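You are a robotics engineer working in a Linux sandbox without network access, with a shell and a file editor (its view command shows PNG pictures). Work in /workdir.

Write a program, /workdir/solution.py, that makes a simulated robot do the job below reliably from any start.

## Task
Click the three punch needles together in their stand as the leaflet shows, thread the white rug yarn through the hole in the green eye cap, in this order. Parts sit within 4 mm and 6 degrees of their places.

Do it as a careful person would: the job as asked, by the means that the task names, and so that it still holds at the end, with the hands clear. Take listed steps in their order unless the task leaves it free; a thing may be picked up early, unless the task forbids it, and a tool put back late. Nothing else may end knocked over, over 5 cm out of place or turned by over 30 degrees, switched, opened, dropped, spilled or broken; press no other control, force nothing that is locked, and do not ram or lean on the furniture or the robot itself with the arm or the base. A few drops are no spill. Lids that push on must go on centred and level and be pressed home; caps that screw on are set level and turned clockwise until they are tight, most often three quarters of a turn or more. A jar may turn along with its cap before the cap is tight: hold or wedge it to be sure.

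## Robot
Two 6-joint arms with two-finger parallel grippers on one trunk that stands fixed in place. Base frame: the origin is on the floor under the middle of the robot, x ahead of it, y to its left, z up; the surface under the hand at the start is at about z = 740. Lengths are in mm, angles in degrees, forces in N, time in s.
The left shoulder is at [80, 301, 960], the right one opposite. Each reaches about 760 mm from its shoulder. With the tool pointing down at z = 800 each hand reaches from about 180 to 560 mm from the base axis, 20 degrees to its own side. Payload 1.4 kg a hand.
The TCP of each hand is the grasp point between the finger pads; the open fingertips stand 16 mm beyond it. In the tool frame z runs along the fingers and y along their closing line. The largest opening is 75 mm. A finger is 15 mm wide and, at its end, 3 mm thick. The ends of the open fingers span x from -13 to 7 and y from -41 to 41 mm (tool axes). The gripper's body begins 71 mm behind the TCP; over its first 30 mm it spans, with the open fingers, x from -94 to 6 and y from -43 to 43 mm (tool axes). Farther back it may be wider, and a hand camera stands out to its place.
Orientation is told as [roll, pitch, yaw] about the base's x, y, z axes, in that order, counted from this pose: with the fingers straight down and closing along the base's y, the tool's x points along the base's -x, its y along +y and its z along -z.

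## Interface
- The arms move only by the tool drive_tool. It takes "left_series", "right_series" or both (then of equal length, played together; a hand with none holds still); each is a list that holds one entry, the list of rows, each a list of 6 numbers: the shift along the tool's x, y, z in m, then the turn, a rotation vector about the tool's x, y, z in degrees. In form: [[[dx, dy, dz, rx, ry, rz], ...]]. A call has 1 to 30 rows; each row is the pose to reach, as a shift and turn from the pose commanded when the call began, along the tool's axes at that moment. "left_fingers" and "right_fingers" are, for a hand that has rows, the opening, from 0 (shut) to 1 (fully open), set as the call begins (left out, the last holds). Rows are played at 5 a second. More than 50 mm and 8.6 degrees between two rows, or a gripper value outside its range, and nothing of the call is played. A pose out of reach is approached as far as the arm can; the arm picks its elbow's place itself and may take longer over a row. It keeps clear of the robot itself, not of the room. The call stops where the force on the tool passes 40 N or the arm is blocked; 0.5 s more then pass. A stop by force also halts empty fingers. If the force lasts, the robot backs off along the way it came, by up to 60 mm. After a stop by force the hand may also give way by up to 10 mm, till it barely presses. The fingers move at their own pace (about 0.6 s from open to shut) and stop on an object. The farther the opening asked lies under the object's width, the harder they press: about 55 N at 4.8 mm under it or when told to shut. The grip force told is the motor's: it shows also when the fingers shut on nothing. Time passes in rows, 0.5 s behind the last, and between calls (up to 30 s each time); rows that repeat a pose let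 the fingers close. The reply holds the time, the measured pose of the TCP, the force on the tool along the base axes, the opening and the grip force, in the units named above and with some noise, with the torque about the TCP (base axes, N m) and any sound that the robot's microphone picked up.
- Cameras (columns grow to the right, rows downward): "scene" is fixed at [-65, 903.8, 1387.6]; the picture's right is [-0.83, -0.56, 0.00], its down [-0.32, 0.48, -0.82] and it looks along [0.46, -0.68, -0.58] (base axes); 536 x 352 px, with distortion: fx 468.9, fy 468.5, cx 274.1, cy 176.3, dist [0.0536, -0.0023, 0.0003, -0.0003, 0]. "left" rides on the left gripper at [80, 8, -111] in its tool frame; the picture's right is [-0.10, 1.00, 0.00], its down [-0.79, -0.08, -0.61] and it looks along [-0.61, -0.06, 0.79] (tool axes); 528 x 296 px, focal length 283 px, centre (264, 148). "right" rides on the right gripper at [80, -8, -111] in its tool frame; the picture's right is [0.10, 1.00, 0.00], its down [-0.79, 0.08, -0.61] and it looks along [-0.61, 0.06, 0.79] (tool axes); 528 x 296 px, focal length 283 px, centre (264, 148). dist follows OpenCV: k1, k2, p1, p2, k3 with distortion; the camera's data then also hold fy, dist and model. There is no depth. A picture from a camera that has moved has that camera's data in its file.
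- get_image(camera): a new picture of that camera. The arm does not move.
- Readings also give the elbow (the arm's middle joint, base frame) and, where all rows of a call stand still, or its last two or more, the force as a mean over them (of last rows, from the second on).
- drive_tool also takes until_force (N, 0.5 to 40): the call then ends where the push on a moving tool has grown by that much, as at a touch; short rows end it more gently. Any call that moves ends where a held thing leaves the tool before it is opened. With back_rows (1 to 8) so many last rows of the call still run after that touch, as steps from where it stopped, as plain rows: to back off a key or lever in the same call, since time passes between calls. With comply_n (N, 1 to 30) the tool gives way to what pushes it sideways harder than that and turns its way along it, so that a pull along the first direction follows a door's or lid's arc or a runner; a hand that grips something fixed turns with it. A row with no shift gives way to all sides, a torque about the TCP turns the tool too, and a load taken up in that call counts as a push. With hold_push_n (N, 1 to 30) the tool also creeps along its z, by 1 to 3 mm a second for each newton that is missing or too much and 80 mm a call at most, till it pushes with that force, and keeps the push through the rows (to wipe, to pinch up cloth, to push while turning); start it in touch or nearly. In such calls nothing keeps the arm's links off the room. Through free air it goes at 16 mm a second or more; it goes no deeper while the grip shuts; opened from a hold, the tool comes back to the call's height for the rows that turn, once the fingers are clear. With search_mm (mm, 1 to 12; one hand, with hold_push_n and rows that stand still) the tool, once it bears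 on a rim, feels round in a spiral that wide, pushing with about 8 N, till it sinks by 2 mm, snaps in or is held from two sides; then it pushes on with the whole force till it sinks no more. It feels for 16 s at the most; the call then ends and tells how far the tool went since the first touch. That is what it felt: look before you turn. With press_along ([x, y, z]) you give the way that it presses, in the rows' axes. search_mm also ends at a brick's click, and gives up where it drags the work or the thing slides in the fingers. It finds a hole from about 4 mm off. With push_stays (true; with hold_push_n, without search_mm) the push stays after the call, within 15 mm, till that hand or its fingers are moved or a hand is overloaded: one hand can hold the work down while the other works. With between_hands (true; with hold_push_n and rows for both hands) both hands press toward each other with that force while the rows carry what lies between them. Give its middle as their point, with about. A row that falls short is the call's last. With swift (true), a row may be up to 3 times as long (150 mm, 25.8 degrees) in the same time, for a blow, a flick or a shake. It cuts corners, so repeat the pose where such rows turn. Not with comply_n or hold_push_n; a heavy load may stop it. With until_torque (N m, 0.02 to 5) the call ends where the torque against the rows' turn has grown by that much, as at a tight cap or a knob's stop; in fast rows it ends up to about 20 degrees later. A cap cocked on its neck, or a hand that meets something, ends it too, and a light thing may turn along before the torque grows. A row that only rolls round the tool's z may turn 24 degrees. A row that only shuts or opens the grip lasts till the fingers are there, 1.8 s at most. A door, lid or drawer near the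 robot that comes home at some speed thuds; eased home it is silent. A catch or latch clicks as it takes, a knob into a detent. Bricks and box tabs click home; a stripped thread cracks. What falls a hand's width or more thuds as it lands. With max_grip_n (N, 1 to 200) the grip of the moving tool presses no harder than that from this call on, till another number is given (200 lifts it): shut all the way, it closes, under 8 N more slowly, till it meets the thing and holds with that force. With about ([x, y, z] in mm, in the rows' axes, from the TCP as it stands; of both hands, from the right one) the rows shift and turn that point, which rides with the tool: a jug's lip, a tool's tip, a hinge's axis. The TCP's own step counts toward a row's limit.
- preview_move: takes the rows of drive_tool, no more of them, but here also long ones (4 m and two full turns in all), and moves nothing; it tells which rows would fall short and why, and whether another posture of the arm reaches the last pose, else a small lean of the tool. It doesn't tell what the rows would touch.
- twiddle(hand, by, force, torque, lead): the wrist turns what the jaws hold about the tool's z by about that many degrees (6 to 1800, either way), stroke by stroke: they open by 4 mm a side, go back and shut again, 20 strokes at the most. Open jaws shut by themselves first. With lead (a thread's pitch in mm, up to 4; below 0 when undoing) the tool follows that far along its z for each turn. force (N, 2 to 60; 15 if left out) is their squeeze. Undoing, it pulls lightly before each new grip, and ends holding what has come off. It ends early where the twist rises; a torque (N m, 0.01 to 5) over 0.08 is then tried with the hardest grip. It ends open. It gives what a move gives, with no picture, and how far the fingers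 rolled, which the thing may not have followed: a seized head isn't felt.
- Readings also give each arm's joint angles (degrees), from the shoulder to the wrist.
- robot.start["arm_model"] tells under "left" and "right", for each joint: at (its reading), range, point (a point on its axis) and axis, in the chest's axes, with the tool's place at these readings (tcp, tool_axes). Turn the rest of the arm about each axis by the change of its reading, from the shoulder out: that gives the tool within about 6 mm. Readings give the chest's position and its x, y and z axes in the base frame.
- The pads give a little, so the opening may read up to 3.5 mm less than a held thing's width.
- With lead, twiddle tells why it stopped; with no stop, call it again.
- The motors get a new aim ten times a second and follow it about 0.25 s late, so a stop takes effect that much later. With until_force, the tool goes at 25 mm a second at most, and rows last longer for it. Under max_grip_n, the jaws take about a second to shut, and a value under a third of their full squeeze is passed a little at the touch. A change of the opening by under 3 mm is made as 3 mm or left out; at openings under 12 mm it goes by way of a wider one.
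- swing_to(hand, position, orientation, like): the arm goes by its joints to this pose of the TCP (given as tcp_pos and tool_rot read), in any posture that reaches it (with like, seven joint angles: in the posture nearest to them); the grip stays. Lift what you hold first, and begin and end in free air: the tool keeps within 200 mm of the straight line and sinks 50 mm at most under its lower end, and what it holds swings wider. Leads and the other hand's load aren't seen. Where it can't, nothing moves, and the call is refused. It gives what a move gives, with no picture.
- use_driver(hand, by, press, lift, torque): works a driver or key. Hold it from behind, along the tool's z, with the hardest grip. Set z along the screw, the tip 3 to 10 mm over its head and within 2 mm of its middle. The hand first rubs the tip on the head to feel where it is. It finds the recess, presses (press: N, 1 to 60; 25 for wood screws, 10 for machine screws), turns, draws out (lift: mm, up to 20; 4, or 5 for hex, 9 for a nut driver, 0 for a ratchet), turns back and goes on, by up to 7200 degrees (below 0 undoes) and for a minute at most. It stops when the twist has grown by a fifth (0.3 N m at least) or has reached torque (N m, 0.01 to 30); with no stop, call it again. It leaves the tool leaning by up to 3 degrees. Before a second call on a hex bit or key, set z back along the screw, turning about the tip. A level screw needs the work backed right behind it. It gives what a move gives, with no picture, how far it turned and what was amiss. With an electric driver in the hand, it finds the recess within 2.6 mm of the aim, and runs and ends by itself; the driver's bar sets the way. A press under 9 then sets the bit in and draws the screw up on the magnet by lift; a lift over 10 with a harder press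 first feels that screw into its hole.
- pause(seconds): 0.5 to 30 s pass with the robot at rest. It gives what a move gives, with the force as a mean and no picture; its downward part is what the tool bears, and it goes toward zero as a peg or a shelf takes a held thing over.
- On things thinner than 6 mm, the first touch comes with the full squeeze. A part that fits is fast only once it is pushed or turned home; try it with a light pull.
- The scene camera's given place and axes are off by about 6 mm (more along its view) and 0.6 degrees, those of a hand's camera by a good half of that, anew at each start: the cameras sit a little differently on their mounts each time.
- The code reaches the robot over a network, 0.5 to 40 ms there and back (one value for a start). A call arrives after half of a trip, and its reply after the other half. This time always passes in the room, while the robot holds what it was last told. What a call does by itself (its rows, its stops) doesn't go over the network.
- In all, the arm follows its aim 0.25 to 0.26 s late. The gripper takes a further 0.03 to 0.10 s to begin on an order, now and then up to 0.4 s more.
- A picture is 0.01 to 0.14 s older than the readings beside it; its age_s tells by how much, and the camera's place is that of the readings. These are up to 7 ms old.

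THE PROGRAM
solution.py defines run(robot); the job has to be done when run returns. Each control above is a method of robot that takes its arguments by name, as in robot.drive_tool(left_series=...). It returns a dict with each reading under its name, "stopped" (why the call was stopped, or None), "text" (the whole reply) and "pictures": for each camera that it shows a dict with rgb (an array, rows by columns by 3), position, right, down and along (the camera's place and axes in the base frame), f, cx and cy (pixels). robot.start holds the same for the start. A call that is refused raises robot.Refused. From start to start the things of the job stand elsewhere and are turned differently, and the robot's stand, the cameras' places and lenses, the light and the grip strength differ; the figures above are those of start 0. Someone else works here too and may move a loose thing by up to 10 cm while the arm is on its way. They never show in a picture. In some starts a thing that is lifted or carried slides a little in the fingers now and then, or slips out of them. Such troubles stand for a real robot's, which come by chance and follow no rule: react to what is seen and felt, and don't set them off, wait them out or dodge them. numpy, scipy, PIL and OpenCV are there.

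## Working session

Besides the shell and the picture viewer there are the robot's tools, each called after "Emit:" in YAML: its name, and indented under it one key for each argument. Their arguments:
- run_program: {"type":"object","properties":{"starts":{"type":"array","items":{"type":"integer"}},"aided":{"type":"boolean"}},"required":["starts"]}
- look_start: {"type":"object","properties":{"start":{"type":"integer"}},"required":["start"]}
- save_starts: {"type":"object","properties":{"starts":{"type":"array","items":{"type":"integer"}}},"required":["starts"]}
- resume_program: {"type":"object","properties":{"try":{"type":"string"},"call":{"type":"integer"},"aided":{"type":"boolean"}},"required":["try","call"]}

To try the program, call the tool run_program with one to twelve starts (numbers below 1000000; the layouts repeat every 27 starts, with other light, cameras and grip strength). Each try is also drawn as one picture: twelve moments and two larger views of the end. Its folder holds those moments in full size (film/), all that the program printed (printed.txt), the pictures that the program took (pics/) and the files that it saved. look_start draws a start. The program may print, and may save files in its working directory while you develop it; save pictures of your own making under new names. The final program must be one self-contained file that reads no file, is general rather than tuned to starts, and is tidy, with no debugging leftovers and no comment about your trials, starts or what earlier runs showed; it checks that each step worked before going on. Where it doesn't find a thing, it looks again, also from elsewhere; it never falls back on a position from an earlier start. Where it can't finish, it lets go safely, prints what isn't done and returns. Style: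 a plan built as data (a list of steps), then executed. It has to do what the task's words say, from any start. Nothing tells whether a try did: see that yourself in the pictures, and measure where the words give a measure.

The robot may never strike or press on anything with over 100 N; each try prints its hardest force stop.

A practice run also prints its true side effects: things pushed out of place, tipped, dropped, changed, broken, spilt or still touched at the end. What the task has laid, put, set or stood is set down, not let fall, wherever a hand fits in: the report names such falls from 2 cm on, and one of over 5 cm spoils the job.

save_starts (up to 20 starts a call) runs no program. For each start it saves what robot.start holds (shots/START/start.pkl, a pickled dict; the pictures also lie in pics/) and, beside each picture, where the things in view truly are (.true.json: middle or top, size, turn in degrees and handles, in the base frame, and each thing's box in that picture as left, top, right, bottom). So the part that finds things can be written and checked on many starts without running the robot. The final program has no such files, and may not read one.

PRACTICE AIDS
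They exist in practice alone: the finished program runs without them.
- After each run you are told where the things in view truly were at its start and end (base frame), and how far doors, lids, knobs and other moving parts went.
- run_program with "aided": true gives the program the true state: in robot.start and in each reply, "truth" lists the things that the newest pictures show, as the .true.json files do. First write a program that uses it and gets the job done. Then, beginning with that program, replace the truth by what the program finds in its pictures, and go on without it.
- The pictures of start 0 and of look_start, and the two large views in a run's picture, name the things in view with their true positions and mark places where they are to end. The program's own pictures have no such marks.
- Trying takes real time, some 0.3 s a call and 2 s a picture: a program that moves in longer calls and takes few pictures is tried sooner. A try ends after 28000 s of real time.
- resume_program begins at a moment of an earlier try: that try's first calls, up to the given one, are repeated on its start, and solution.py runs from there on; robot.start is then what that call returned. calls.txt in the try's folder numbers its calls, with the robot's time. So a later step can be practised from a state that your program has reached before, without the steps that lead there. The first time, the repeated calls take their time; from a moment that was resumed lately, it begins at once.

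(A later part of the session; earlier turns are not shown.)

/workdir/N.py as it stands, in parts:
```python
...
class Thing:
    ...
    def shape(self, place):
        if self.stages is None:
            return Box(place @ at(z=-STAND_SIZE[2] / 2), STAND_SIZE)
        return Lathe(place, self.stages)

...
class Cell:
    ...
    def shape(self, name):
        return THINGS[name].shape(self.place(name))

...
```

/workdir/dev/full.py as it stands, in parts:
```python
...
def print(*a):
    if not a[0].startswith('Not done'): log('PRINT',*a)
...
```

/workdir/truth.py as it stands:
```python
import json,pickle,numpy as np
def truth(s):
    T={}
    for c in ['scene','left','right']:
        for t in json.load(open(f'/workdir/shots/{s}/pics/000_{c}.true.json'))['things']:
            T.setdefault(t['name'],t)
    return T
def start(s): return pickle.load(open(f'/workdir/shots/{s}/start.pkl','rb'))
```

```bash
cd /workdir && cat dev/full.py dev/ck.py dev/t_eyeviews.py dev/ymont.py; sed -n 1,60p src/p9_grasps.py
```

```text
def show_line(cell,pics,line,tag):
    ims=[]
    for p in pics:
        u=np.round(np.clip(p.project(line[len(line)//2]),0,p.size)).astype(int);h=45;s=3
        im=cv2.copyMakeBorder(p.rgb.clip(0,255).astype(np.uint8)[...,::-1],300,300,300,300,0)
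        im=cv2.resize(im[u[1]+300-h:u[1]+300+h,u[0]+300-h:u[0]+300+h],None,fx=s,fy=s,interpolation=cv2.INTER_CUBIC)
        ring=np.vstack([carry(cell.place(n),EYE_CENTRE*UP+EYE_RADIUS*heading(np.arange(0,360,45.))[:,[2,0,1]]) for n in cell.known() if n.endswith('cap')])
        for P,c in ((line[::2],(0,0,255)),(ring,(0,255,255))):
            for v in p.project(P): cv2.circle(im,tuple(int(x) for x in np.round(np.clip((v-u+h+.5)*s-.5,-999,999))),1,c,-1)
        ims.append(im)
    cv2.imwrite(f'y{SHOT[0]:03d}_{tag}.png',np.vstack(ims+[0*ims[0]]*(3-len(ims))))
CELL=[None]
def instrument():
    trace_all(['survey','locate','confirm_part','note_parts','read_eye','close_on','pick','lay_down','seat','check_place','make_handy','set_in_place','click','plan_press','square_eye','eye_error','find_yarn','pinch_yarn','lay_yarn','take_yarn','beyond_eye','feed_yarn','draw_yarn','leave_yarn','take_over','recover','put_aside','find_stand','check_eye'])
    g=globals()
    def after(name,fn):
        old=g[name]
        def new(*a,**k):
            r=old(*a,**k);fn(r,*a);return r
        g[name]=new
    ind=lambda *a:log('  '*DEPTH[0],*a)
    after('trace_end',lambda r,pics,root,*a:(show_line(CELL[0],pics,r,'trace'),ind('trace',len(r),f'{length_of(r):.0f}mm',carry(inverse(root),r[[0,len(r)//2,-1]]).round(1).tolist())))
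    after('plan_feed',lambda r,cell,hand,held:ind('feed',hand,round(r[0],2),None if r[1] is None else ('out' if r[1]@eye_of(cell)[:3,0]>0 else 'in',round(angle_between(r[2][:,2],-UP)))))
    after('eye_error',lambda r,cell,n:ind('eye error',round(r,1)))
    after('best_direct',lambda r,*a:ind('direct',r.hand,r.pitch,r.roll,round(r.score,2)))
    after('find_yarn',lambda r,cell:ind('yarn end',cell.yarn[0].round(),'dir',round(bearing(cell.yarn[0]-point_along(cell.yarn,40))),'len',round(length_of(cell.yarn))))
    after('beyond_eye',lambda r,*a:ind('beyond',None if r is None else round(length_of(r))))
    cal=g['calibrate']
    def calibrate(cell,pics):
        keep=[dict(p.__dict__,rgb=p.rgb.astype(np.uint8),maps={}) for p in pics];pickle.dump(keep,open('survey.pkl','wb'));del keep
        cal(cell,pics);log('known',len(cell.known()),'missing',set(THINGS)-set(cell.known()),'furniture',list(cell.furniture),np.round(cell.fits,2),'yarn',None if cell.yarn is None else (cell.yarn[0].round(),round(length_of(cell.yarn))))
    g['calibrate']=calibrate
    def stepped(fn):
        def call(cell,*a):
            checkpoint(cell,f'{cell.robot.n:04d}',[(s.words,s.done,s.failures) for s in PLANNED[0]]);return fn(cell,*a)
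        return call
    for n in ('make_handy','set_in_place','click','square_eye','take_yarn','feed_yarn','draw_yarn','check_eye'): g[n]=stepped(g[n])
    ex=g['execute']
    def execute(cell,plan): PLANNED[0]=plan;CELL[0]=cell;return ex(cell,plan)
    g['execute']=execute
PLANNED=[[]];real_run=run
def print(*a):
    if not a[0].startswith('Not done'): log('PRINT',*a)
def run(robot):
    import builtins
    robot=Recorder(robot);instrument();t=time.process_time()
    try:
        if RESUME:
            cell,done=restore(robot,RESUME);plan=[Step("look the table over",survey,done=True)]+make_plan(cell)
            for s in plan: s.done=any(w==s.words and d for w,d,_ in done)
            FIX(cell);execute(cell,plan)
        else: real_run(robot)
    except Exception: log(traceback.format_exc());builtins.print(traceback.format_exc()[-200:])
    left=[s.words for s in PLANNED[0] if not s.done]
    msg=f'END calls {robot.n} t {robot.last["time"]:.0f} cpu {time.process_time()-t:.0f} fails {sum(s.failures for s in PLANNED[0])} left {len(left)} {left[:1]}';log(msg);builtins.print(msg)
RESUME=None
def FIX(cell): pass
from looks import *
import glob,plot,os
def ck(d,n=None):
    fs=sorted(glob.glob(f'/workdir/runs/{d}/ck_*.pkl'));f=fs[0] if n is None else [x for x in fs if int(x[-8:-4])<=n][-1]
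    return Un(open(f,'rb')).load()[1]
def plan_image(cell,pics,s=None):
    for p in pics: cell.situate(p)
    tot=w=0
    for p in pics:
        im,k=in_plan(p,p.rgb,TABLE+5);k=k**3;tot=tot+im*k[...,None];w=w+k[...,None]
    im=cv2.resize((tot/(w+1e-9)).clip(0,255).astype(np.uint8)[...,::-1],None,fx=1.5,fy=1.5)
    px=lambda P:np.round(((np.asarray(P)[...,:2]-PLAN_CORNER)/PLAN_STEP+.5)*1.5).astype(np.int32)
    for n,shapes in list(cell.furniture.items())+[('stand',[cell.shape('stand')])]:
        for b in shapes:
            if isinstance(b,Box): cv2.polylines(im,[cv2.convexHull(px(carry(b.place,np.array(list(itertools.product((-.5,.5),repeat=3)))*b.size)))],True,{'leaflet':(255,0,0),'skein':(0,0,255),'point block':(0,160,0),'handle rest':(255,0,255)}.get(n,(0,255,255)),1)
    for n in cell.known():
        if n in PARTS: cv2.circle(im,tuple(px(pos(cell.place(n)))),9,(0,0,0),1)
    if cell.yarn is not None: cv2.polylines(im,[px(cell.yarn)],False,(0,0,255),1);cv2.circle(im,tuple(px(cell.yarn[0])),4,(255,0,0),1)
    im=np.ascontiguousarray(np.rot90(im[:,::1][::-1],1)[:, :])
    if s is not None: cv2.putText(im,str(s),(5,20),0,.7,(0,0,255),2)
    return im
def draw_boxes(cell,p,names=None,scale=1.5):
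    im=cv2.resize(p.rgb.clip(0,255).astype(np.uint8)[...,::-1],None,fx=scale,fy=scale,interpolation=cv2.INTER_CUBIC)
    C=np.array(list(itertools.product((-.5,.5),repeat=3)))
    for n,shapes in cell.furniture.items():
        if names and n not in names: continue
        for b in shapes:
            if not isinstance(b,Box): continue
            for a,c in itertools.combinations(C,2):
                if np.abs(a-c).sum()==1:
                    P=carry(b.place,np.linspace(a,c,80)*b.size);P=P[p.local(P)[:,2]>20]
                    for u in p.project(P): cv2.circle(im,tuple(int(x) for x in np.round(np.clip((u+.5)*scale-.5,-9999,9999))),1,{'leaflet':(255,0,0),'skein':(0,0,255),'point block':(0,160,0),'handle rest':(255,0,255)}.get(n,(0,255,255)),-1)
    return im
def edge_crop(cell,p,n,half=40,scale=4):
    T=cell.belief.place(n,p.postures);o=OTHER[p.camera]
    sh=[THINGS[x].shape(cell.belief.place(x,p.postures)) for x in cell.known() if x!=n]+cell.screens()+arm_shapes(o,p.postures[o],cell.arms[o].tool,cell.arms[o].gap)
    s=cell.sight(p,n,cell.belief.doubts(p,[n])[n],sh);T=p.place@s.relative;th=cell.thing(n)
    E=th.trace(p,T,2,sh);c=carry(T,th.middles().mean(0));u=np.round(p.project(c)).astype(int);im=crop(p,c,half,scale)
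    px=lambda v:tuple(int(x) for x in np.round((v-u+half+.5)*scale-.5))
    own=[] if th.stages is None else [Lathe(T,th.stages+[.4,-.4,-.8])]
    for d in th.drums:
        P=carry(T,d.outline(carry(inverse(T),pos(p.place)))[0]);P=P[p.shows(P,3)];P=P[~hidden_by(sh+own,pos(p.place),P)]
        for v in p.project(P): cv2.circle(im,px(v),1,(0,0,255),-1)
    for v,m in zip(p.project(carry(T,E.points)),E.misses(T)): cv2.circle(im,px(v),1,(0,255,0) if abs(m)<1.1 else (0,255,255),-1)
    cv2.putText(im,f'{s.hits}/{s.looked}',(3,14),0,.5,(255,255,255),1);return im
from ck import *
import sys,re
def shots(d,pat):
    L=open(f'/workdir/runs/{d}/log.txt').read().split('\n');out=[]
    for k,l in enumerate(L):
        if pat in l: out.append([int(m[1]) for x in L[k+1:k+4] if (m:=re.match(r' *look (\d+)',x))][:2])
    return out
ims=[]
for a in sys.argv[1:]:
    d,ks=a.split(':');S=shots(d,'>beyond_eye');want=[n for k in ks.split(',') for n in S[int(k)]]
    for k,n,cell,p,T in looks(d):
        if k in want:
            p.place=p.after;im=crop(p,pos(eye_of(cell)),60,2).copy();cv2.putText(im,f'{d[9:]} {k}',(3,16),0,.6,(0,255,0),2);ims.append(im)
while len(ims)%6: ims.append(0*ims[0])
cv2.imwrite('/workdir/v/m.png',np.vstack([np.hstack(ims[i:i+6]) for i in range(0,len(ims),6)]))
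import cv2,glob,numpy as np,sys
ims=[]
for a in sys.argv[1:]:
    d,*ks=a.split(':')
    fs=sorted(glob.glob(f'/workdir/runs/{d}/y*.png'))
    for k in ks[0].split(','):
        f=fs[int(k)];im=cv2.imread(f)[:540];cv2.putText(im,d[9:]+' '+f.split('/')[-1][:4],(3,18),0,.7,(0,255,0),2);ims.append(cv2.resize(im,None,fx=.6,fy=.6,interpolation=cv2.INTER_AREA))
while len(ims)%8: ims.append(0*ims[0])
cv2.imwrite('/workdir/v/m.png',np.vstack([np.hstack(ims[i:i+8]) for i in range(0,len(ims),8)]))
# ---------------------------------------------------------------- choosing how to take a part

FINGER_TIP = np.array([[5.6, 0, 15], [-8.1, 0, 15]])
HOVER = 50.0
ROLLS = np.arange(0.0, 360, 10)


@dataclass
class Grip:
    """How a kind of part is held."""
    width: float
    opening: float
    pad: tuple  # where its axis crosses the finger pads, in the tool frame
    middle: float  # the place on its axis that is held
    floor: float  # the fingertips stay above this place on its axis
    depth: float  # and reach at most so far past the axis when it lies on the table
    pitches: tuple  # angles between the fingers and its downward axis
    ahead: float = 0.0  # leaning fingers reach so much farther past its axis
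    skew: float = 0.0  # degrees by which the fingers stand askew to it as it lies
    liking: float = 1.0


PAD = (-1.3, 0, 10)
GRIPS = {"point": Grip(15.5, 34, (-1.3, 0, 10.5), 0, -5, 6.1, both_ways(0, 15, 30, 45, 50, 55, 60, 65, 75, 90)),
         "handle": Grip(19.6, 44, (-1.5, 0, 8), 1.5, -30, 9, both_ways(0, 30, 52, 60, 70, 80, 90)),
         "cap": Grip(24, 44, PAD, 0, -4.4, 20, both_ways(0, 10, 20, 30, 40, 50), ahead=3)}
PRESS_GRIPS = {"handle": Grip(23, 44, (-1.3, 0, 9), 35, 15, 20, both_ways(0, 10, 20, 30)),
               "cap": Grip(24, 44, PAD, 0, -4.4, 20, both_ways(0, 10, 20, 30))}
SPARE_GRIPS = {  # these serve only to move a lying part to a better place
    kind: sorted((Grip(width, (width + 8) / math.cos(math.radians(skew)) + abs(skew) / 3.3, PAD, middle, -99, depth,
                       both_ways(43, 49, 56, 65, 77, 90, 103, 115, 124, 131, 137), skew=skew, liking=liking * min(1, depth / 6) / (1 + abs(skew) / 40))
                  for (width, middle, liking), depth, skew in itertools.product(places, depths, both_ways(0, 15, 30, 45))),
                 key=lambda grip: -grip.liking)
    for kind, places, depths in (("point", [(15.5, 0, 0.5), (3, -21, 0.4)], (6, 4, 3)),
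                                 ("handle", [(19.6, 1.5, 0.5), (17, -17, 0.45), (17, 20, 0.45)], (8, 5, 3.3)), ("cap", [], ()))}
SEATED = {"point": 7, "handle": 52, "cap": 44.5}  # height of a part's origin over that of what it sits on


def hold_for(grip, pitch):
    """A part's pose in the tool frame when it is held at a pitch."""
    R = about(1, 180 + pitch)
    corners, past = FINGER_TIP - grip.pad, R[:, 0] * np.sign(R[2, 0])
    along = max(grip.middle, grip.floor - (corners @ R[:, 2]).min())
    back = max(0, (corners @ past).max() - grip.depth) * (abs(pitch) > 42) - grip.ahead * min(1, abs(pitch) / 30)
    return pose(R, grip.pad - along * R[:, 2] + back * past)


def as_gripped(place, grip, roll):
    """The place that a part takes up in fingers that stand at a roll round it."""
    pivot = at(*carry(place, grip.middle * UP))
    return rolled(rolled(pivot, grip.skew) @ inverse(pivot) @ place, roll)


def support_of(name):
    part = PARTS[name]
    return {"point": "stand", "handle": f"{part.colour} point", "cap": f"{part.colour} handle"}[part.kind]


def seat_on_support(name):
    part = PARTS[name]
```

```bash
cd /workdir && sed -n 60,125p src/p9_grasps.py | grep -n "def ease" -A22; cat dev/trace.py | head -70; cat dev/looks.py; export OMP_NUM_THREADS=1; cd dev && python3 t_eyeviews.py 035_start15:0,1,2 035_start23:0,1,2 035_start8:0,1,2 035_start16:0,1,2 2>&1 | tail -3
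```

```text
12:def ease(cell, hand, stations, opening, loose, firm=()):
13-    """From 0 (impossible) to 1, how easily a tool passes through each series of poses (station, series, 4, 4).
14-
15-    It may come close to the firm shapes, whose places are well known, and keeps farther off the loose ones.
16-    """
17-    if not stations.size:
18-        return np.zeros(0)
19-    q = cell.arms[hand].joints_for(stations)
20-    score = np.clip(joint_room(q).min(0) / 16 - 0.1, 0, 1) * (np.abs(np.diff(q, axis=0)).max((0, 2)) < 30)
21-    for bump in cell.arms[hand].bumps:
22-        offsets = offset_of(bump, stations)
23-        score /= 1 + 9 * ((norm(offsets[..., :3]) < 35) & (norm(offsets[..., 3:]) < 22)).any(0)
24-    balls = gripper_balls(hand, opening)
25-    wanted = np.concatenate([np.clip(2.4 - 0.08 * balls[:, 2], 1.2, 10), np.full(12, 20)])
26-    for postures in q:
27-        if (live := score > 0).any():
28-            rooms = cell.rooms(hand, postures[live], firm, balls, 21) / wanted
29-            score[live] = np.minimum(score[live], 1.4 * rooms.min(-1) - 0.4)
30-        if (live := score > 0).any():
31-            rooms = clearance(*cell.arm_balls(hand, postures[live], balls), loose, 26) / (wanted + 5)
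32-            score[live] = np.minimum(score[live], rooms.min(-1) + 0.1)
33-    return np.maximum(score, 0)
34-
def truth_of(cell,name):
    for t in getattr(cell.robot,'last',{}).get('truth',[]) or []:
        if t['name']==tname(name): return t
import copy
LOOKS=[None]
def keep_look(cell,B,p,n):
    if LOOKS[0] is None: LOOKS[0]=open('looks.pkl','wb')
    q=copy.copy(p);q.rgb=p.rgb.astype(np.uint8);q.maps={};q.found={}
    Pick(LOOKS[0]).dump((SHOT[0]+1,n,B,q,cell.furniture,{h:a.gap for h,a in cell.arms.items()},cell.robot.last.get('truth')));LOOKS[0].flush()
DEPTH=[0];FOCUS=['']
def traced(fn,show=True):
    def call(*a,**k):
        args=[x for x in a if isinstance(x,(str,Grasp))];cell=a[0]
        if args and args[0] in THINGS: FOCUS[0]=args[0]
        log('  '*DEPTH[0]+f'>{fn.__name__}',*[f'{x.hand} p{x.pitch} r{x.roll:.0f} s{x.score:.2f} w{x.grip.width} o{x.grip.opening:.0f} d{x.grip.depth} k{x.grip.skew}' if isinstance(x,Grasp) else x for x in args],f'[call {cell.robot.n}]');DEPTH[0]+=1
        try: r=fn(*a,**k)
        except Trouble as e: log('  '*DEPTH[0]+'TROUBLE',e);raise
        finally: DEPTH[0]-=1
        if isinstance(r,Grasp): log('  '*DEPTH[0]+' ->',f'{r.hand} p{r.pitch} r{r.roll:.0f} s{r.score:.2f}')
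        return r
    return call
def trace_all(names):
    for n in names: globals()[n]=traced(globals()[n])
    look=Cell.look
    def new_look(cell,hand,*a,**k):
        n=FOCUS[0];before=cell.place(n) if n in cell.known() else None
        B=copy.deepcopy(cell.belief);p=look(cell,hand,*a,**k);keep_look(cell,B,p,n);shot(cell,p,n.replace(' ','_'));msg=''
        if before is not None:
            t=truth_of(cell,n);ts=truth_of(cell,'stand')
            if ts: GAUGE[0]=centre_of('stand',cell.place('stand'))-ts['centre']
            P=cell.place(n);s=p.found.get(n)
            msg=f"{n}: {'%d/%d'%(s.hits,s.looked) if s else '-'} moved {norm(pos(P)-pos(before)):.1f}"
            if t: msg+=f" err {np.round(centre_of(n,P)-GAUGE[0]-t['centre'],1)} tilt {angle_between(P[:3,2],UP):.0f}/{t['tilt']} yaw {t['yaw']:.0f} z {t['centre'][2]:.0f}"
        log('  '*DEPTH[0]+f'look {SHOT[0]} {hand[0]} found {len(p.found)} missed {p.missed}',msg);return p
    Cell.look=new_look
    lean=Arm.lean
    def new_lean(arm,force,goal,point):
        try: lean(arm,force,goal,point)
        finally: log('  '*DEPTH[0]+f'lean {force} f',arm.force.round(1),'is',(-arm.miss(goal,point)).round(1),'lead',(arm.aim-arm.motor).round(1),'snaps',arm.snaps)
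    Arm.lean=new_lean
    creep=Arm.creep
    def new_creep(arm,goal,point=(0,0,0),*a,**k):
        q=arm.q;creep(arm,goal,point,*a,**k)
        if VERBOSE[0]: log('  '*DEPTH[0]+'creep',(-arm.miss(goal,point)).round(1),'f',arm.force.round(1),'dq',(arm.q-q).round(1))
    Arm.creep=new_creep
    fingers=Arm.set_fingers
    def new_fingers(arm,opening,**k):
        fingers(arm,opening,**k);log('  '*DEPTH[0]+f'fingers {arm.hand[0]} {opening} -> {arm.gap} f',arm.force.round(1))
    Arm.set_fingers=new_fingers
GAUGE=[np.zeros(3)];VERBOSE=[False]
from load import *
import N
class Un(pickle.Unpickler):
    def persistent_load(self,k): return None if k=='robot' else getattr(N,k[6:])
class FakeArm: pass
def looks(d):
    f=open(f'/workdir/runs/{d}/looks.pkl','rb')
    while True:
        try: k,n,B,p,furn,gaps,T=Un(f).load()
        except EOFError: return
        for h in HANDS:
            if (h,'stretch') not in B.slots: B.renew((h,'stretch'),*ARM_ERRORS['stretch'][::-1])
        cell=Cell.__new__(Cell);cell.belief=B;cell.furniture=furn;cell.arms={};cell.rng=np.random.default_rng(0)
        for h in HANDS:
            a=FakeArm();a.q=p.postures[h];a.gap=gaps[h];a.tool=B.tool(h,a.q);cell.arms[h]=a
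        p.rgb=p.rgb.astype(np.float32);p.after=p.place;cell.situate(p)
        yield k,n,cell,p,{t['name']:t for t in T or []}
def crop(p,point,half=22,scale=5,pts=None,col=(0,255,255)):
    u=np.round(p.project(point)).astype(int);im=cv2.copyMakeBorder(p.rgb.clip(0,255).astype(np.uint8)[...,::-1],200,200,200,200,0)
    im=cv2.resize(im[u[1]+200-half:u[1]+200+half,u[0]+200-half:u[0]+200+half],None,fx=scale,fy=scale,interpolation=cv2.INTER_CUBIC)
    if pts is not None:
        for v in p.project(pts): cv2.circle(im,tuple(int(x) for x in np.round((v-u+half+.5)*scale-.5)),1,col,-1)
    return im
```

View /workdir/v/m.png

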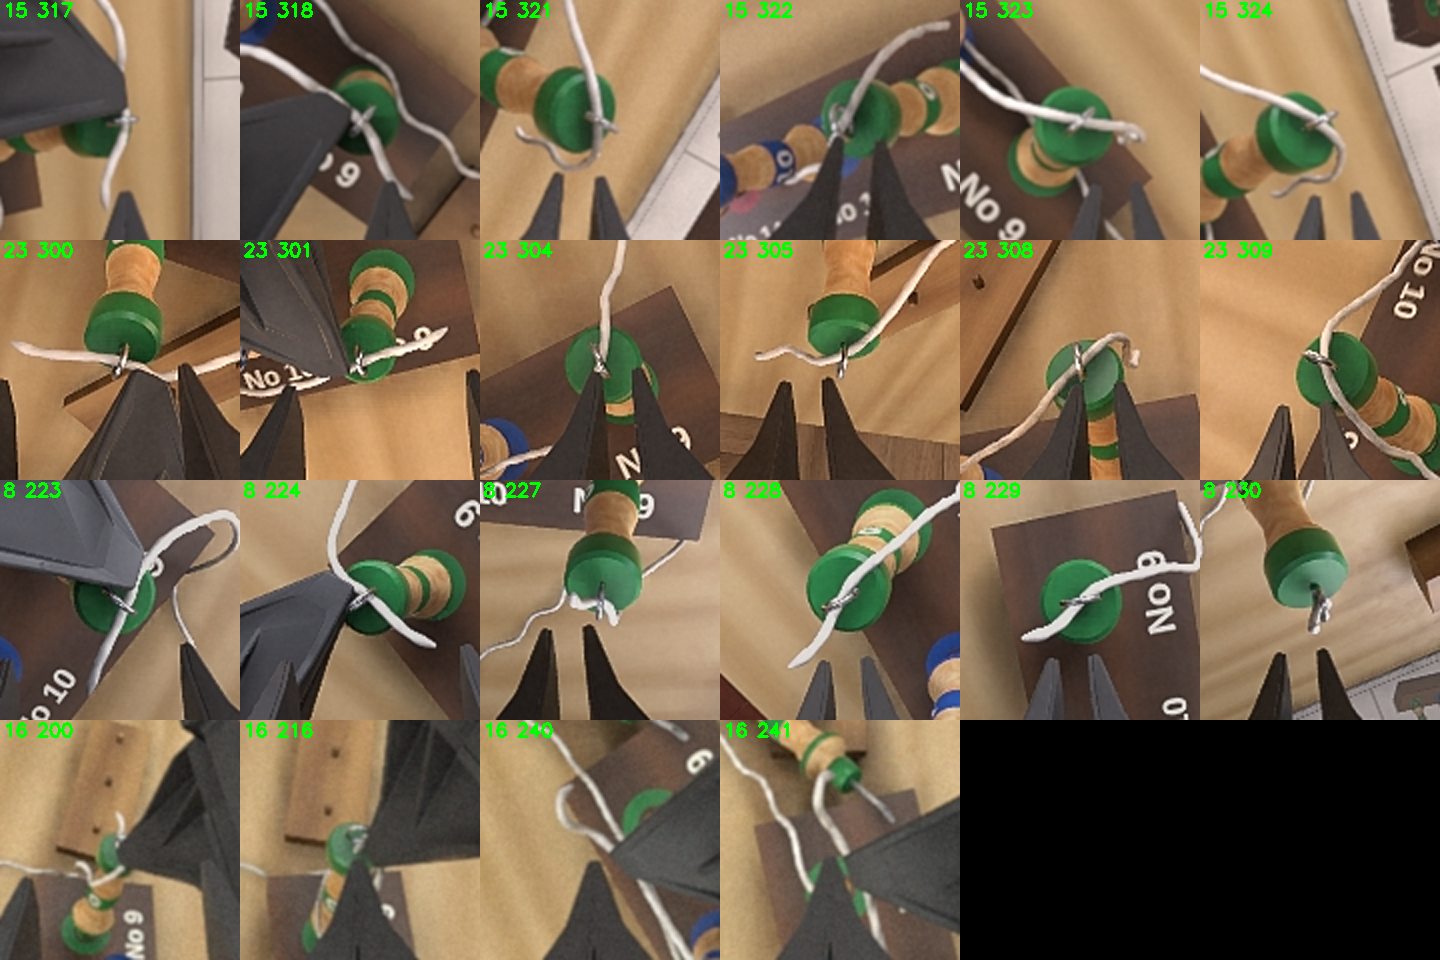

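```bash
cd /workdir; ls runs/035_start15 | grep -v "png\|pkl" ; ls runs/035_start15/film | head -20
```

```text
calls.txt
film
log.txt
o001_.jpg
o002_.jpg
o003_.jpg
o004_.jpg
o005_.jpg
o006_.jpg
o007_.jpg
o008_.jpg
o009_.jpg
o010_.jpg
o011_.jpg
o012_.jpg
o013_.jpg
o014_.jpg
o015_.jpg
o016_.jpg
o017_.jpg
o018_.jpg
o019_.jpg
o020_.jpg
o021_.jpg
o022_.jpg
o023_blue_point.jpg
o024_blue_point.jpg
o025_blue_point.jpg
o026_blue_point.jpg
o027_blue_point.jpg
o028_blue_point.jpg
o029_blue_point.jpg
o030_blue_point.jpg
o031_blue_point.jpg
o032_blue_point.jpg
o033_blue_point.jpg
o034_blue_point.jpg
o035_blue_point.jpg
o036_blue_point.jpg
o037_blue_point.jpg
o038_blue_point.jpg
o039_blue_point.jpg
o040_blue_point.jpg
o041_blue_point.jpg
o042_blue_point.jpg
o043_blue_point.jpg
o044_blue_point.jpg
o045_blue_point.jpg
o046_blue_point.jpg
o047_blue_point.jpg
o048_blue_point.jpg
o049_blue_point.jpg
o050_blue_point.jpg
o051_blue_point.jpg
o052_blue_point.jpg
o053_blue_point.jpg
o054_blue_point.jpg
o055_blue_point.jpg
o056_blue_point.jpg
o057_blue_point.jpg
o058_blue_point.jpg
o059_blue_point.jpg
o060_blue_point.jpg
o061_blue_point.jpg
o062_blue_point.jpg
o063_blue_point.jpg
o064_blue_point.jpg
o065_red_point.jpg
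o066_red_point.jpg
o067_red_point.jpg
o068_red_point.jpg
o069_red_point.jpg
o070_red_point.jpg
o071_red_point.jpg
o072_red_point.jpg
o073_red_point.jpg
o074_red_point.jpg
o075_red_point.jpg
o076_red_point.jpg
o077_red_point.jpg
o078_red_point.jpg
o079_red_point.jpg
o080_red_point.jpg
o081_red_point.jpg
o082_red_point.jpg
o083_red_point.jpg
o084_red_point.jpg
o085_red_point.jpg
o086_red_point.jpg
o087_red_point.jpg
o088_red_point.jpg
o089_red_point.jpg
o090_red_point.jpg
o091_red_point.jpg
o092_red_point.jpg
o093_red_point.jpg
o094_green_point.jpg
o095_green_point.jpg
o096_green_point.jpg
o097_green_point.jpg
o098_green_point.jpg
o099_green_point.jpg
o100_green_point.jpg
o101_green_point.jpg
o102_green_point.jpg
o103_green_point.jpg
o104_green_point.jpg
o105_green_point.jpg
o106_green_point.jpg
o107_green_point.jpg
o108_green_point.jpg
o109_green_point.jpg
o110_green_point.jpg
o111_green_point.jpg
o112_green_point.jpg
o113_blue_handle.jpg
o114_blue_handle.jpg
o115_blue_handle.jpg
o116_blue_handle.jpg
o117_blue_handle.jpg
o118_blue_handle.jpg
o119_blue_handle.jpg
o120_blue_handle.jpg
o121_blue_handle.jpg
o122_blue_handle.jpg
o123_blue_handle.jpg
o124_blue_handle.jpg
o125_blue_handle.jpg
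o126_blue_handle.jpg
o127_blue_handle.jpg
o128_blue_handle.jpg
o129_blue_handle.jpg
o130_blue_handle.jpg
o131_blue_handle.jpg
o132_blue_handle.jpg
o133_blue_handle.jpg
o134_red_handle.jpg
o135_red_handle.jpg
o136_red_handle.jpg
o137_red_handle.jpg
o138_red_handle.jpg
o139_red_handle.jpg
o140_red_handle.jpg
o141_red_handle.jpg
o142_red_handle.jpg
o143_red_handle.jpg
o144_red_handle.jpg
o145_red_handle.jpg
o146_red_handle.jpg
o147_red_handle.jpg
o148_red_handle.jpg
o149_green_handle.jpg
o150_green_handle.jpg
o151_green_handle.jpg
o152_green_handle.jpg
o153_green_handle.jpg
o154_green_handle.jpg
o155_green_handle.jpg
o156_green_handle.jpg
o157_green_handle.jpg
o158_green_handle.jpg
o159_green_handle.jpg
o160_green_handle.jpg
o161_green_handle.jpg
o162_green_handle.jpg
o163_green_handle.jpg
o164_green_handle.jpg
o165_green_handle.jpg
o166_green_handle.jpg
o167_green_handle.jpg
o168_green_handle.jpg
o169_green_handle.jpg
o170_green_handle.jpg
o171_green_handle.jpg
o172_blue_cap.jpg
o173_blue_cap.jpg
o174_blue_cap.jpg
o175_blue_cap.jpg
o176_blue_cap.jpg
o177_blue_cap.jpg
o178_blue_cap.jpg
o179_blue_cap.jpg
o180_blue_cap.jpg
o181_blue_cap.jpg
o182_blue_cap.jpg
o183_blue_cap.jpg
o184_blue_cap.jpg
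o185_blue_cap.jpg
o186_blue_cap.jpg
o187_blue_cap.jpg
o188_blue_cap.jpg
o189_blue_cap.jpg
o190_blue_cap.jpg
o191_blue_cap.jpg
o192_blue_cap.jpg
o193_red_cap.jpg
o194_red_cap.jpg
o195_red_cap.jpg
o196_red_cap.jpg
o197_red_cap.jpg
o198_red_cap.jpg
o199_red_cap.jpg
o200_red_cap.jpg
o201_red_cap.jpg
o202_red_cap.jpg
o203_red_cap.jpg
o204_red_cap.jpg
o205_red_cap.jpg
o206_red_cap.jpg
o207_red_cap.jpg
o208_red_cap.jpg
o209_red_cap.jpg
o210_red_cap.jpg
o211_red_cap.jpg
o212_green_cap.jpg
o213_green_cap.jpg
o214_green_cap.jpg
o215_green_cap.jpg
o216_green_cap.jpg
o217_green_cap.jpg
o218_green_cap.jpg
o219_green_cap.jpg
o220_green_cap.jpg
o221_green_cap.jpg
o222_green_cap.jpg
o223_green_cap.jpg
o224_green_cap.jpg
o225_green_cap.jpg
o226_green_cap.jpg
o227_green_cap.jpg
o228_green_cap.jpg
o229_green_cap.jpg
o230_green_cap.jpg
o231_green_cap.jpg
o232_green_cap.jpg
o233_green_cap.jpg
o234_green_cap.jpg
o235_green_cap.jpg
o236_green_cap.jpg
o237_green_cap.jpg
o238_green_cap.jpg
o239_green_cap.jpg
o240_green_cap.jpg
o241_green_cap.jpg
o242_green_cap.jpg
o243_green_cap.jpg
o244_green_cap.jpg
o245_green_cap.jpg
o246_green_cap.jpg
o247_green_cap.jpg
o248_green_cap.jpg
o249_green_cap.jpg
o250_green_cap.jpg
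o251_green_cap.jpg
o252_green_cap.jpg
o253_green_cap.jpg
o254_green_cap.jpg
o255_green_cap.jpg
o256_green_cap.jpg
o257_green_cap.jpg
o258_green_cap.jpg
o259_green_cap.jpg
o260_green_cap.jpg
o261_green_cap.jpg
o262_green_cap.jpg
o263_green_cap.jpg
o264_green_cap.jpg
o265_green_cap.jpg
o266_green_cap.jpg
o267_green_cap.jpg
o268_green_cap.jpg
o269_green_cap.jpg
o270_green_cap.jpg
o271_green_cap.jpg
o272_green_cap.jpg
o273_green_cap.jpg
o274_green_cap.jpg
o275_green_cap.jpg
o276_green_cap.jpg
o277_green_cap.jpg
o278_green_cap.jpg
o279_green_cap.jpg
o280_green_cap.jpg
o281_green_cap.jpg
o282_green_cap.jpg
o283_green_cap.jpg
o284_green_cap.jpg
o285_green_cap.jpg
o286_green_cap.jpg
o287_green_cap.jpg
o288_green_cap.jpg
o289_green_cap.jpg
o290_green_cap.jpg
o291_green_cap.jpg
o292_green_cap.jpg
o293_green_cap.jpg
o294_green_cap.jpg
o295_green_cap.jpg
o296_green_cap.jpg
o297_green_cap.jpg
o298_green_cap.jpg
o299_green_cap.jpg
o300_green_cap.jpg
o301_green_cap.jpg
o302_green_cap.jpg
o303_green_cap.jpg
o304_green_cap.jpg
o305_green_cap.jpg
o306_green_cap.jpg
o307_green_cap.jpg
o308_green_cap.jpg
o309_green_cap.jpg
o310_green_cap.jpg
o311_green_cap.jpg
o312_green_cap.jpg
o313_green_cap.jpg
o314_green_cap.jpg
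o315_green_cap.jpg
o316_green_cap.jpg
o317_green_cap.jpg
o318_green_cap.jpg
o319_green_cap.jpg
o320_green_cap.jpg
o321_green_cap.jpg
o322_green_cap.jpg
o323_green_cap.jpg
o324_green_cap.jpg
o325_green_cap.jpg
o326_green_cap.jpg
o327_green_cap.jpg
o328_green_cap.jpg
o329_green_cap.jpg
o330_green_cap.jpg
o331_green_cap.jpg
pics
printed.txt
solution.py
00_0s.png
01_61s.png
02_118s.png
03_219s.png
04_339s.png
05_525s.png
06_732s.png
07_951s.png
08_1182s.png
09_1455s.png
10_1798s.png
11_2102s.png
```

```bash
cd /workdir && export OMP_NUM_THREADS=1 && python3 - <<'E'
import cv2,numpy as np
ims=[cv2.imread(f'runs/035_start{s}/film/'+sorted(__import__('os').listdir(f'runs/035_start{s}/film'))[-1]) for s in (15,23,21,17)]
print([i.shape for i in ims])
ims=[cv2.resize(i,(640,int(640*i.shape[0]/i.shape[1]))) for i in ims]
cv2.imwrite('v/m.png',np.vstack([np.hstack(ims[:2]),np.hstack(ims[2:])]))
E
sed -n '/>take_yarn/,$p' runs/035_start23/log.txt | grep -v "^ *fingers\|checkpoint\| look " | cut -c1-150 | head -50; python3 -c "
from truth import *
t=truth(23)
for k,v in (t.items() if isinstance(t,dict) else enumerate(t)):
    if 'yarn' in str(k)+str(v) or 'skein' in str(k)+str(v): print(k,v)
" | cut -c1-700
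```

```text
[(400, 640, 3), (400, 640, 3), (400, 640, 3), (400, 640, 3)]
>take_yarn [call 926]
   feed left 0.99 ('out', 34)
   feed right 0.97 ('out', 69)
  >find_yarn [call 926]
   yarn end [ 522. -190.  742.] dir -109 len 517
  >pinch_yarn [call 930]
     trace 37 40mm [[0.0, -1.3, 0.0], [18.0, -3.0, -4.5], [36.0, -4.8, -13.3]]
>feed_yarn [call 958]
   trace 37 40mm [[0.0, -1.3, -0.0], [18.0, -3.8, -6.8], [36.0, -5.3, -14.0]]
   feed right 0.65 ('out', 63)
   trace 35 36mm [[-0.0, -0.7, 0.6], [17.0, -2.5, -2.9], [34.0, -4.0, -7.0]]
  >beyond_eye [call 976]
     trace 30 33mm [[-0.0, -0.0, -0.0], [15.0, -2.0, -9.2], [29.0, -4.5, -14.0]]
   beyond 33
>draw_yarn [call 981]
  >take_over left [call 981]
  >leave_yarn right [call 989]
  >leave_yarn left [call 994]
  >beyond_eye [call 998]
     trace 21 30mm [[-0.0, -0.0, -0.0], [10.0, -12.0, 1.5], [20.0, -20.0, 5.0]]
   beyond 30
  >take_over right [call 1003]
  >leave_yarn right [call 1012]
  >beyond_eye [call 1016]
     trace 19 23mm [[-0.0, -0.0, 0.0], [9.0, -6.5, 2.5], [18.0, -12.8, 6.8]]
   beyond 23
  >take_over left [call 1021]
  >leave_yarn left [call 1029]
  >beyond_eye [call 1034]
     trace 47 52mm [[0.0, 0.0, -0.2], [23.0, 0.0, 1.5], [46.0, -1.0, 17.3]]
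   beyond 52
>check_eye [call 1038]
  >square_eye green cap [call 1038]
    >eye_error green cap [call 1038]
      >read_eye green cap [call 1038]
      >read_eye green cap [call 1040]
      >read_eye green cap [call 1042]
     eye error -0.0
  >beyond_eye [call 1044]
     trace 46 51mm [[0.0, 0.0, -0.2], [23.0, 0.0, 1.0], [45.0, -2.0, 16.3]]
   beyond 51
END calls 1049 t 1792 cpu 103 fails 2 left 1 ['lay the blue cap handy']
white rug yarn {'name': 'white rug yarn', 'centre': [622.0, -133.0, 743.0], 'corners': [[713.0, -155.0, 741.0], [579.0, -28.0, 760.0], [524.0, -191.0, 741.0], [625.0, -208.0, 741.0]], 'top_z': 774.0, 'box': [305, 253, 426, 355]}
rug wool skein {'name': 'rug wool skein', 'centre': [648.0, -60.0, 777.0], 'size': [147.0, 78.0, 70.0], 'yaw': -24.0, 'tilt': 4, 'foot_top_z': [738.0, 815.0], 'box': [335, 241, 422, 300]}
```

View /workdir/v/m.png

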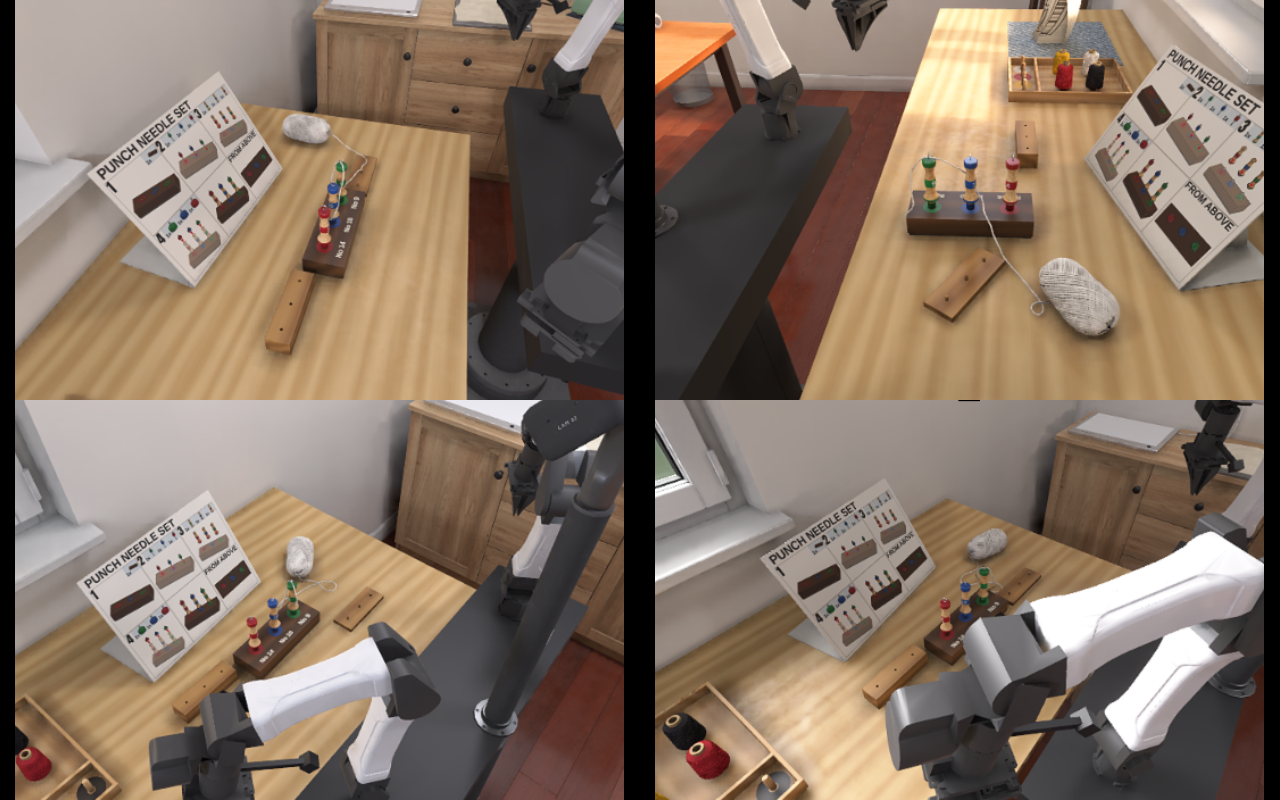

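```bash
cd /workdir && cat dev/t_pinch.py; cat dev/load.py dev/ed.py; grep -n "def free_spots" -A16 src/p9_grasps.py; grep -n "def plan_press" -A22 src/p9_grasps.py; grep -n "def both\b" -A4 src/*.py;  grep -n "def from_above" -A4 src/*.py
```

```text
from ck import *
import sys
cell=ck(sys.argv[1],int(sys.argv[2]))
print(None if cell.yarn is None else (cell.yarn[0],cell.yarn[10],length_of(cell.yarn)))
t=time.time()
for hand in HANDS:
    print(hand,'feed',plan_feed(cell,hand,STRAIGHT_END)[0], plan_pinch(cell,hand,YARN_OUT,1,SQUARE))
    for out in (32,70,110):
        for side in (1,-1): print(plan_pinch(cell,hand,out,side,ASKEW))
print(time.time()-t)
import sys;sys.path.insert(0,'/workdir');sys.path.insert(0,'/workdir/dev')
from N import *
import pickle
np.set_printoptions(precision=2,suppress=True,linewidth=220)
def records(d):
    f=open(f'/workdir/runs/{d}/rec.pkl','rb')
    while True:
        try: yield pickle.load(f)
        except Exception: return
import truth as TR,time
class Still:
    def __init__(self,d): self.start=next(records(d))[2]
def load_survey(d):
    cell=Cell(Still(d));pics=[]
    for D in pickle.load(open(f'/workdir/runs/{d}/survey.pkl','rb')):
        p=Picture.__new__(Picture);p.__dict__.update(D);p.rgb=p.rgb.astype(np.float32);pics.append(p)
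    return cell,pics
def tname(n): return 'needle stand' if n=='stand' else n.replace(' point',' needle point').replace(' handle',' needle handle').replace(' cap',' eye cap')
def centre_of(name,T):
    if name=='stand': return carry(T,[0,0,-23])
    st=THINGS[name].stages;return carry(T,[0,0,(st[:,0].min()+st[:,1].max())/2])
def draw(cell,p,names=None,scale=2,edges=True):
    im=cv2.resize(np.clip(p.rgb,0,255).astype(np.uint8),None,fx=scale,fy=scale,interpolation=cv2.INTER_CUBIC)
    for n in names or cell.known():
        T=cell.belief.place(n,p.postures)
        P=np.vstack([d.outline(carry(inverse(T),pos(p.place)))[0] for d in THINGS[n].drums]);P=carry(T,P);P=P[p.shows(P)]
        for u in p.project(P): cv2.circle(im,tuple(int(x) for x in np.round((u+.5)*scale-.5)),0,(255,255,0) if n in p.found else (255,0,255),-1)
    return im[...,::-1]
import os; os.chdir("/workdir")
def sub(f,a,b,n=1):
    f=f if '/' in f else 'src/'+[x for x in __import__('os').listdir('src') if x.startswith(f)][0]
    s=open(f).read();assert a in s,(f,a);open(f,'w').write(s.replace(a,b,n))
def between(f,a,b,new):
    f=f if '/' in f else 'src/'+[x for x in __import__('os').listdir('src') if x.startswith(f)][0]
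    s=open(f).read();i=s.index(a);j=s.index(b,i+1) if b else len(s);open(f,'w').write(s[:i]+new+s[j:])
165:def free_spots(cell, count, room, skip=()):
166-    """Random spots on the table, among the things of the job, with so much room round them."""
167-    low, high = cell.span
168-    spots = np.column_stack([cell.rng.uniform(low[:2], high[:2], (count, 2)), np.full(count, TABLE + 8)])
169-    return spots[clearance(spots, 0, cell.shapes(skip), room + 1) > room]
170-
171-
172-def relay_places(cell, name, table):
173-    """Free places on the table from which a part could be taken and seated, and how easily."""
174-    part, grip, places, scores = PARTS[name], GRIPS[PARTS[name].kind], [], []
175-    for hand in HANDS:
176-        pitches = [pitch for pitch in grip.pitches if (abs(pitch) >= 45) != (part.kind == "cap")]
177-        for pitch in sorted(pitches, key=lambda pitch: -table[hand, pitch].max())[:4]:
178-            spots = free_spots(cell, 900, 20 - part.stages[0, 0], [name])
179-            if cell.yarn is not None:
180-                spots = spots[norm(spots[:, None] - cell.yarn[::3]).min(-1) > 55]
181-            rolls = cell.rng.choice(ROLLS if part.kind == "cap" else [90, 270], len(spots))
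209:def plan_press(cell, name):
210-    """The grasp from above in which pressing down bends an arm least."""
211-    grip, place, grasps = PRESS_GRIPS[PARTS[name].kind], cell.place(name), []
212-    for hand, pitch in itertools.product(HANDS, grip.pitches):
213-        tools = rolled(place, ROLLS) @ inverse(hold_for(grip, pitch))
214-        scores = ease(cell, hand, from_above(tools), grip.opening, cell.shapes([name, "stand"]), [cell.shape("stand")])
215-        for roll, score, tool in zip(ROLLS[scores > 0], scores[scores > 0], tools[scores > 0]):
216-            bend = np.abs(jacobian(hand, cell.arms[hand].joints_for(tool))[2] / STIFFNESS)
217-            grasps.append(Grasp(hand, grip, pitch, roll, score / (1 + 5 * norm(bend)) / (1 + abs(pitch) / 60)))
218-    if not grasps:
219-        raise Trouble(f"no hand can get over the {name}")
220-    return max(grasps, key=lambda grasp: grasp.score * cell.rng.uniform(0.9, 1))
src/p9_grasps.py:151:def both(first, second):
src/p9_grasps.py-152-    """The ease of doing two things."""
src/p9_grasps.py-153-    return np.minimum(first, second) + 0.2 * first * second
src/p9_grasps.py-154-
src/p9_grasps.py-155-
src/p9_grasps.py:95:def from_above(tools):
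src/p9_grasps.py-96-    return shifted(tools, np.array([0, HOVER / 2, HOVER])[:, None, None] * UP)
src/p9_grasps.py-97-
src/p9_grasps.py-98-
src/p9_grasps.py-99-@dataclass
```

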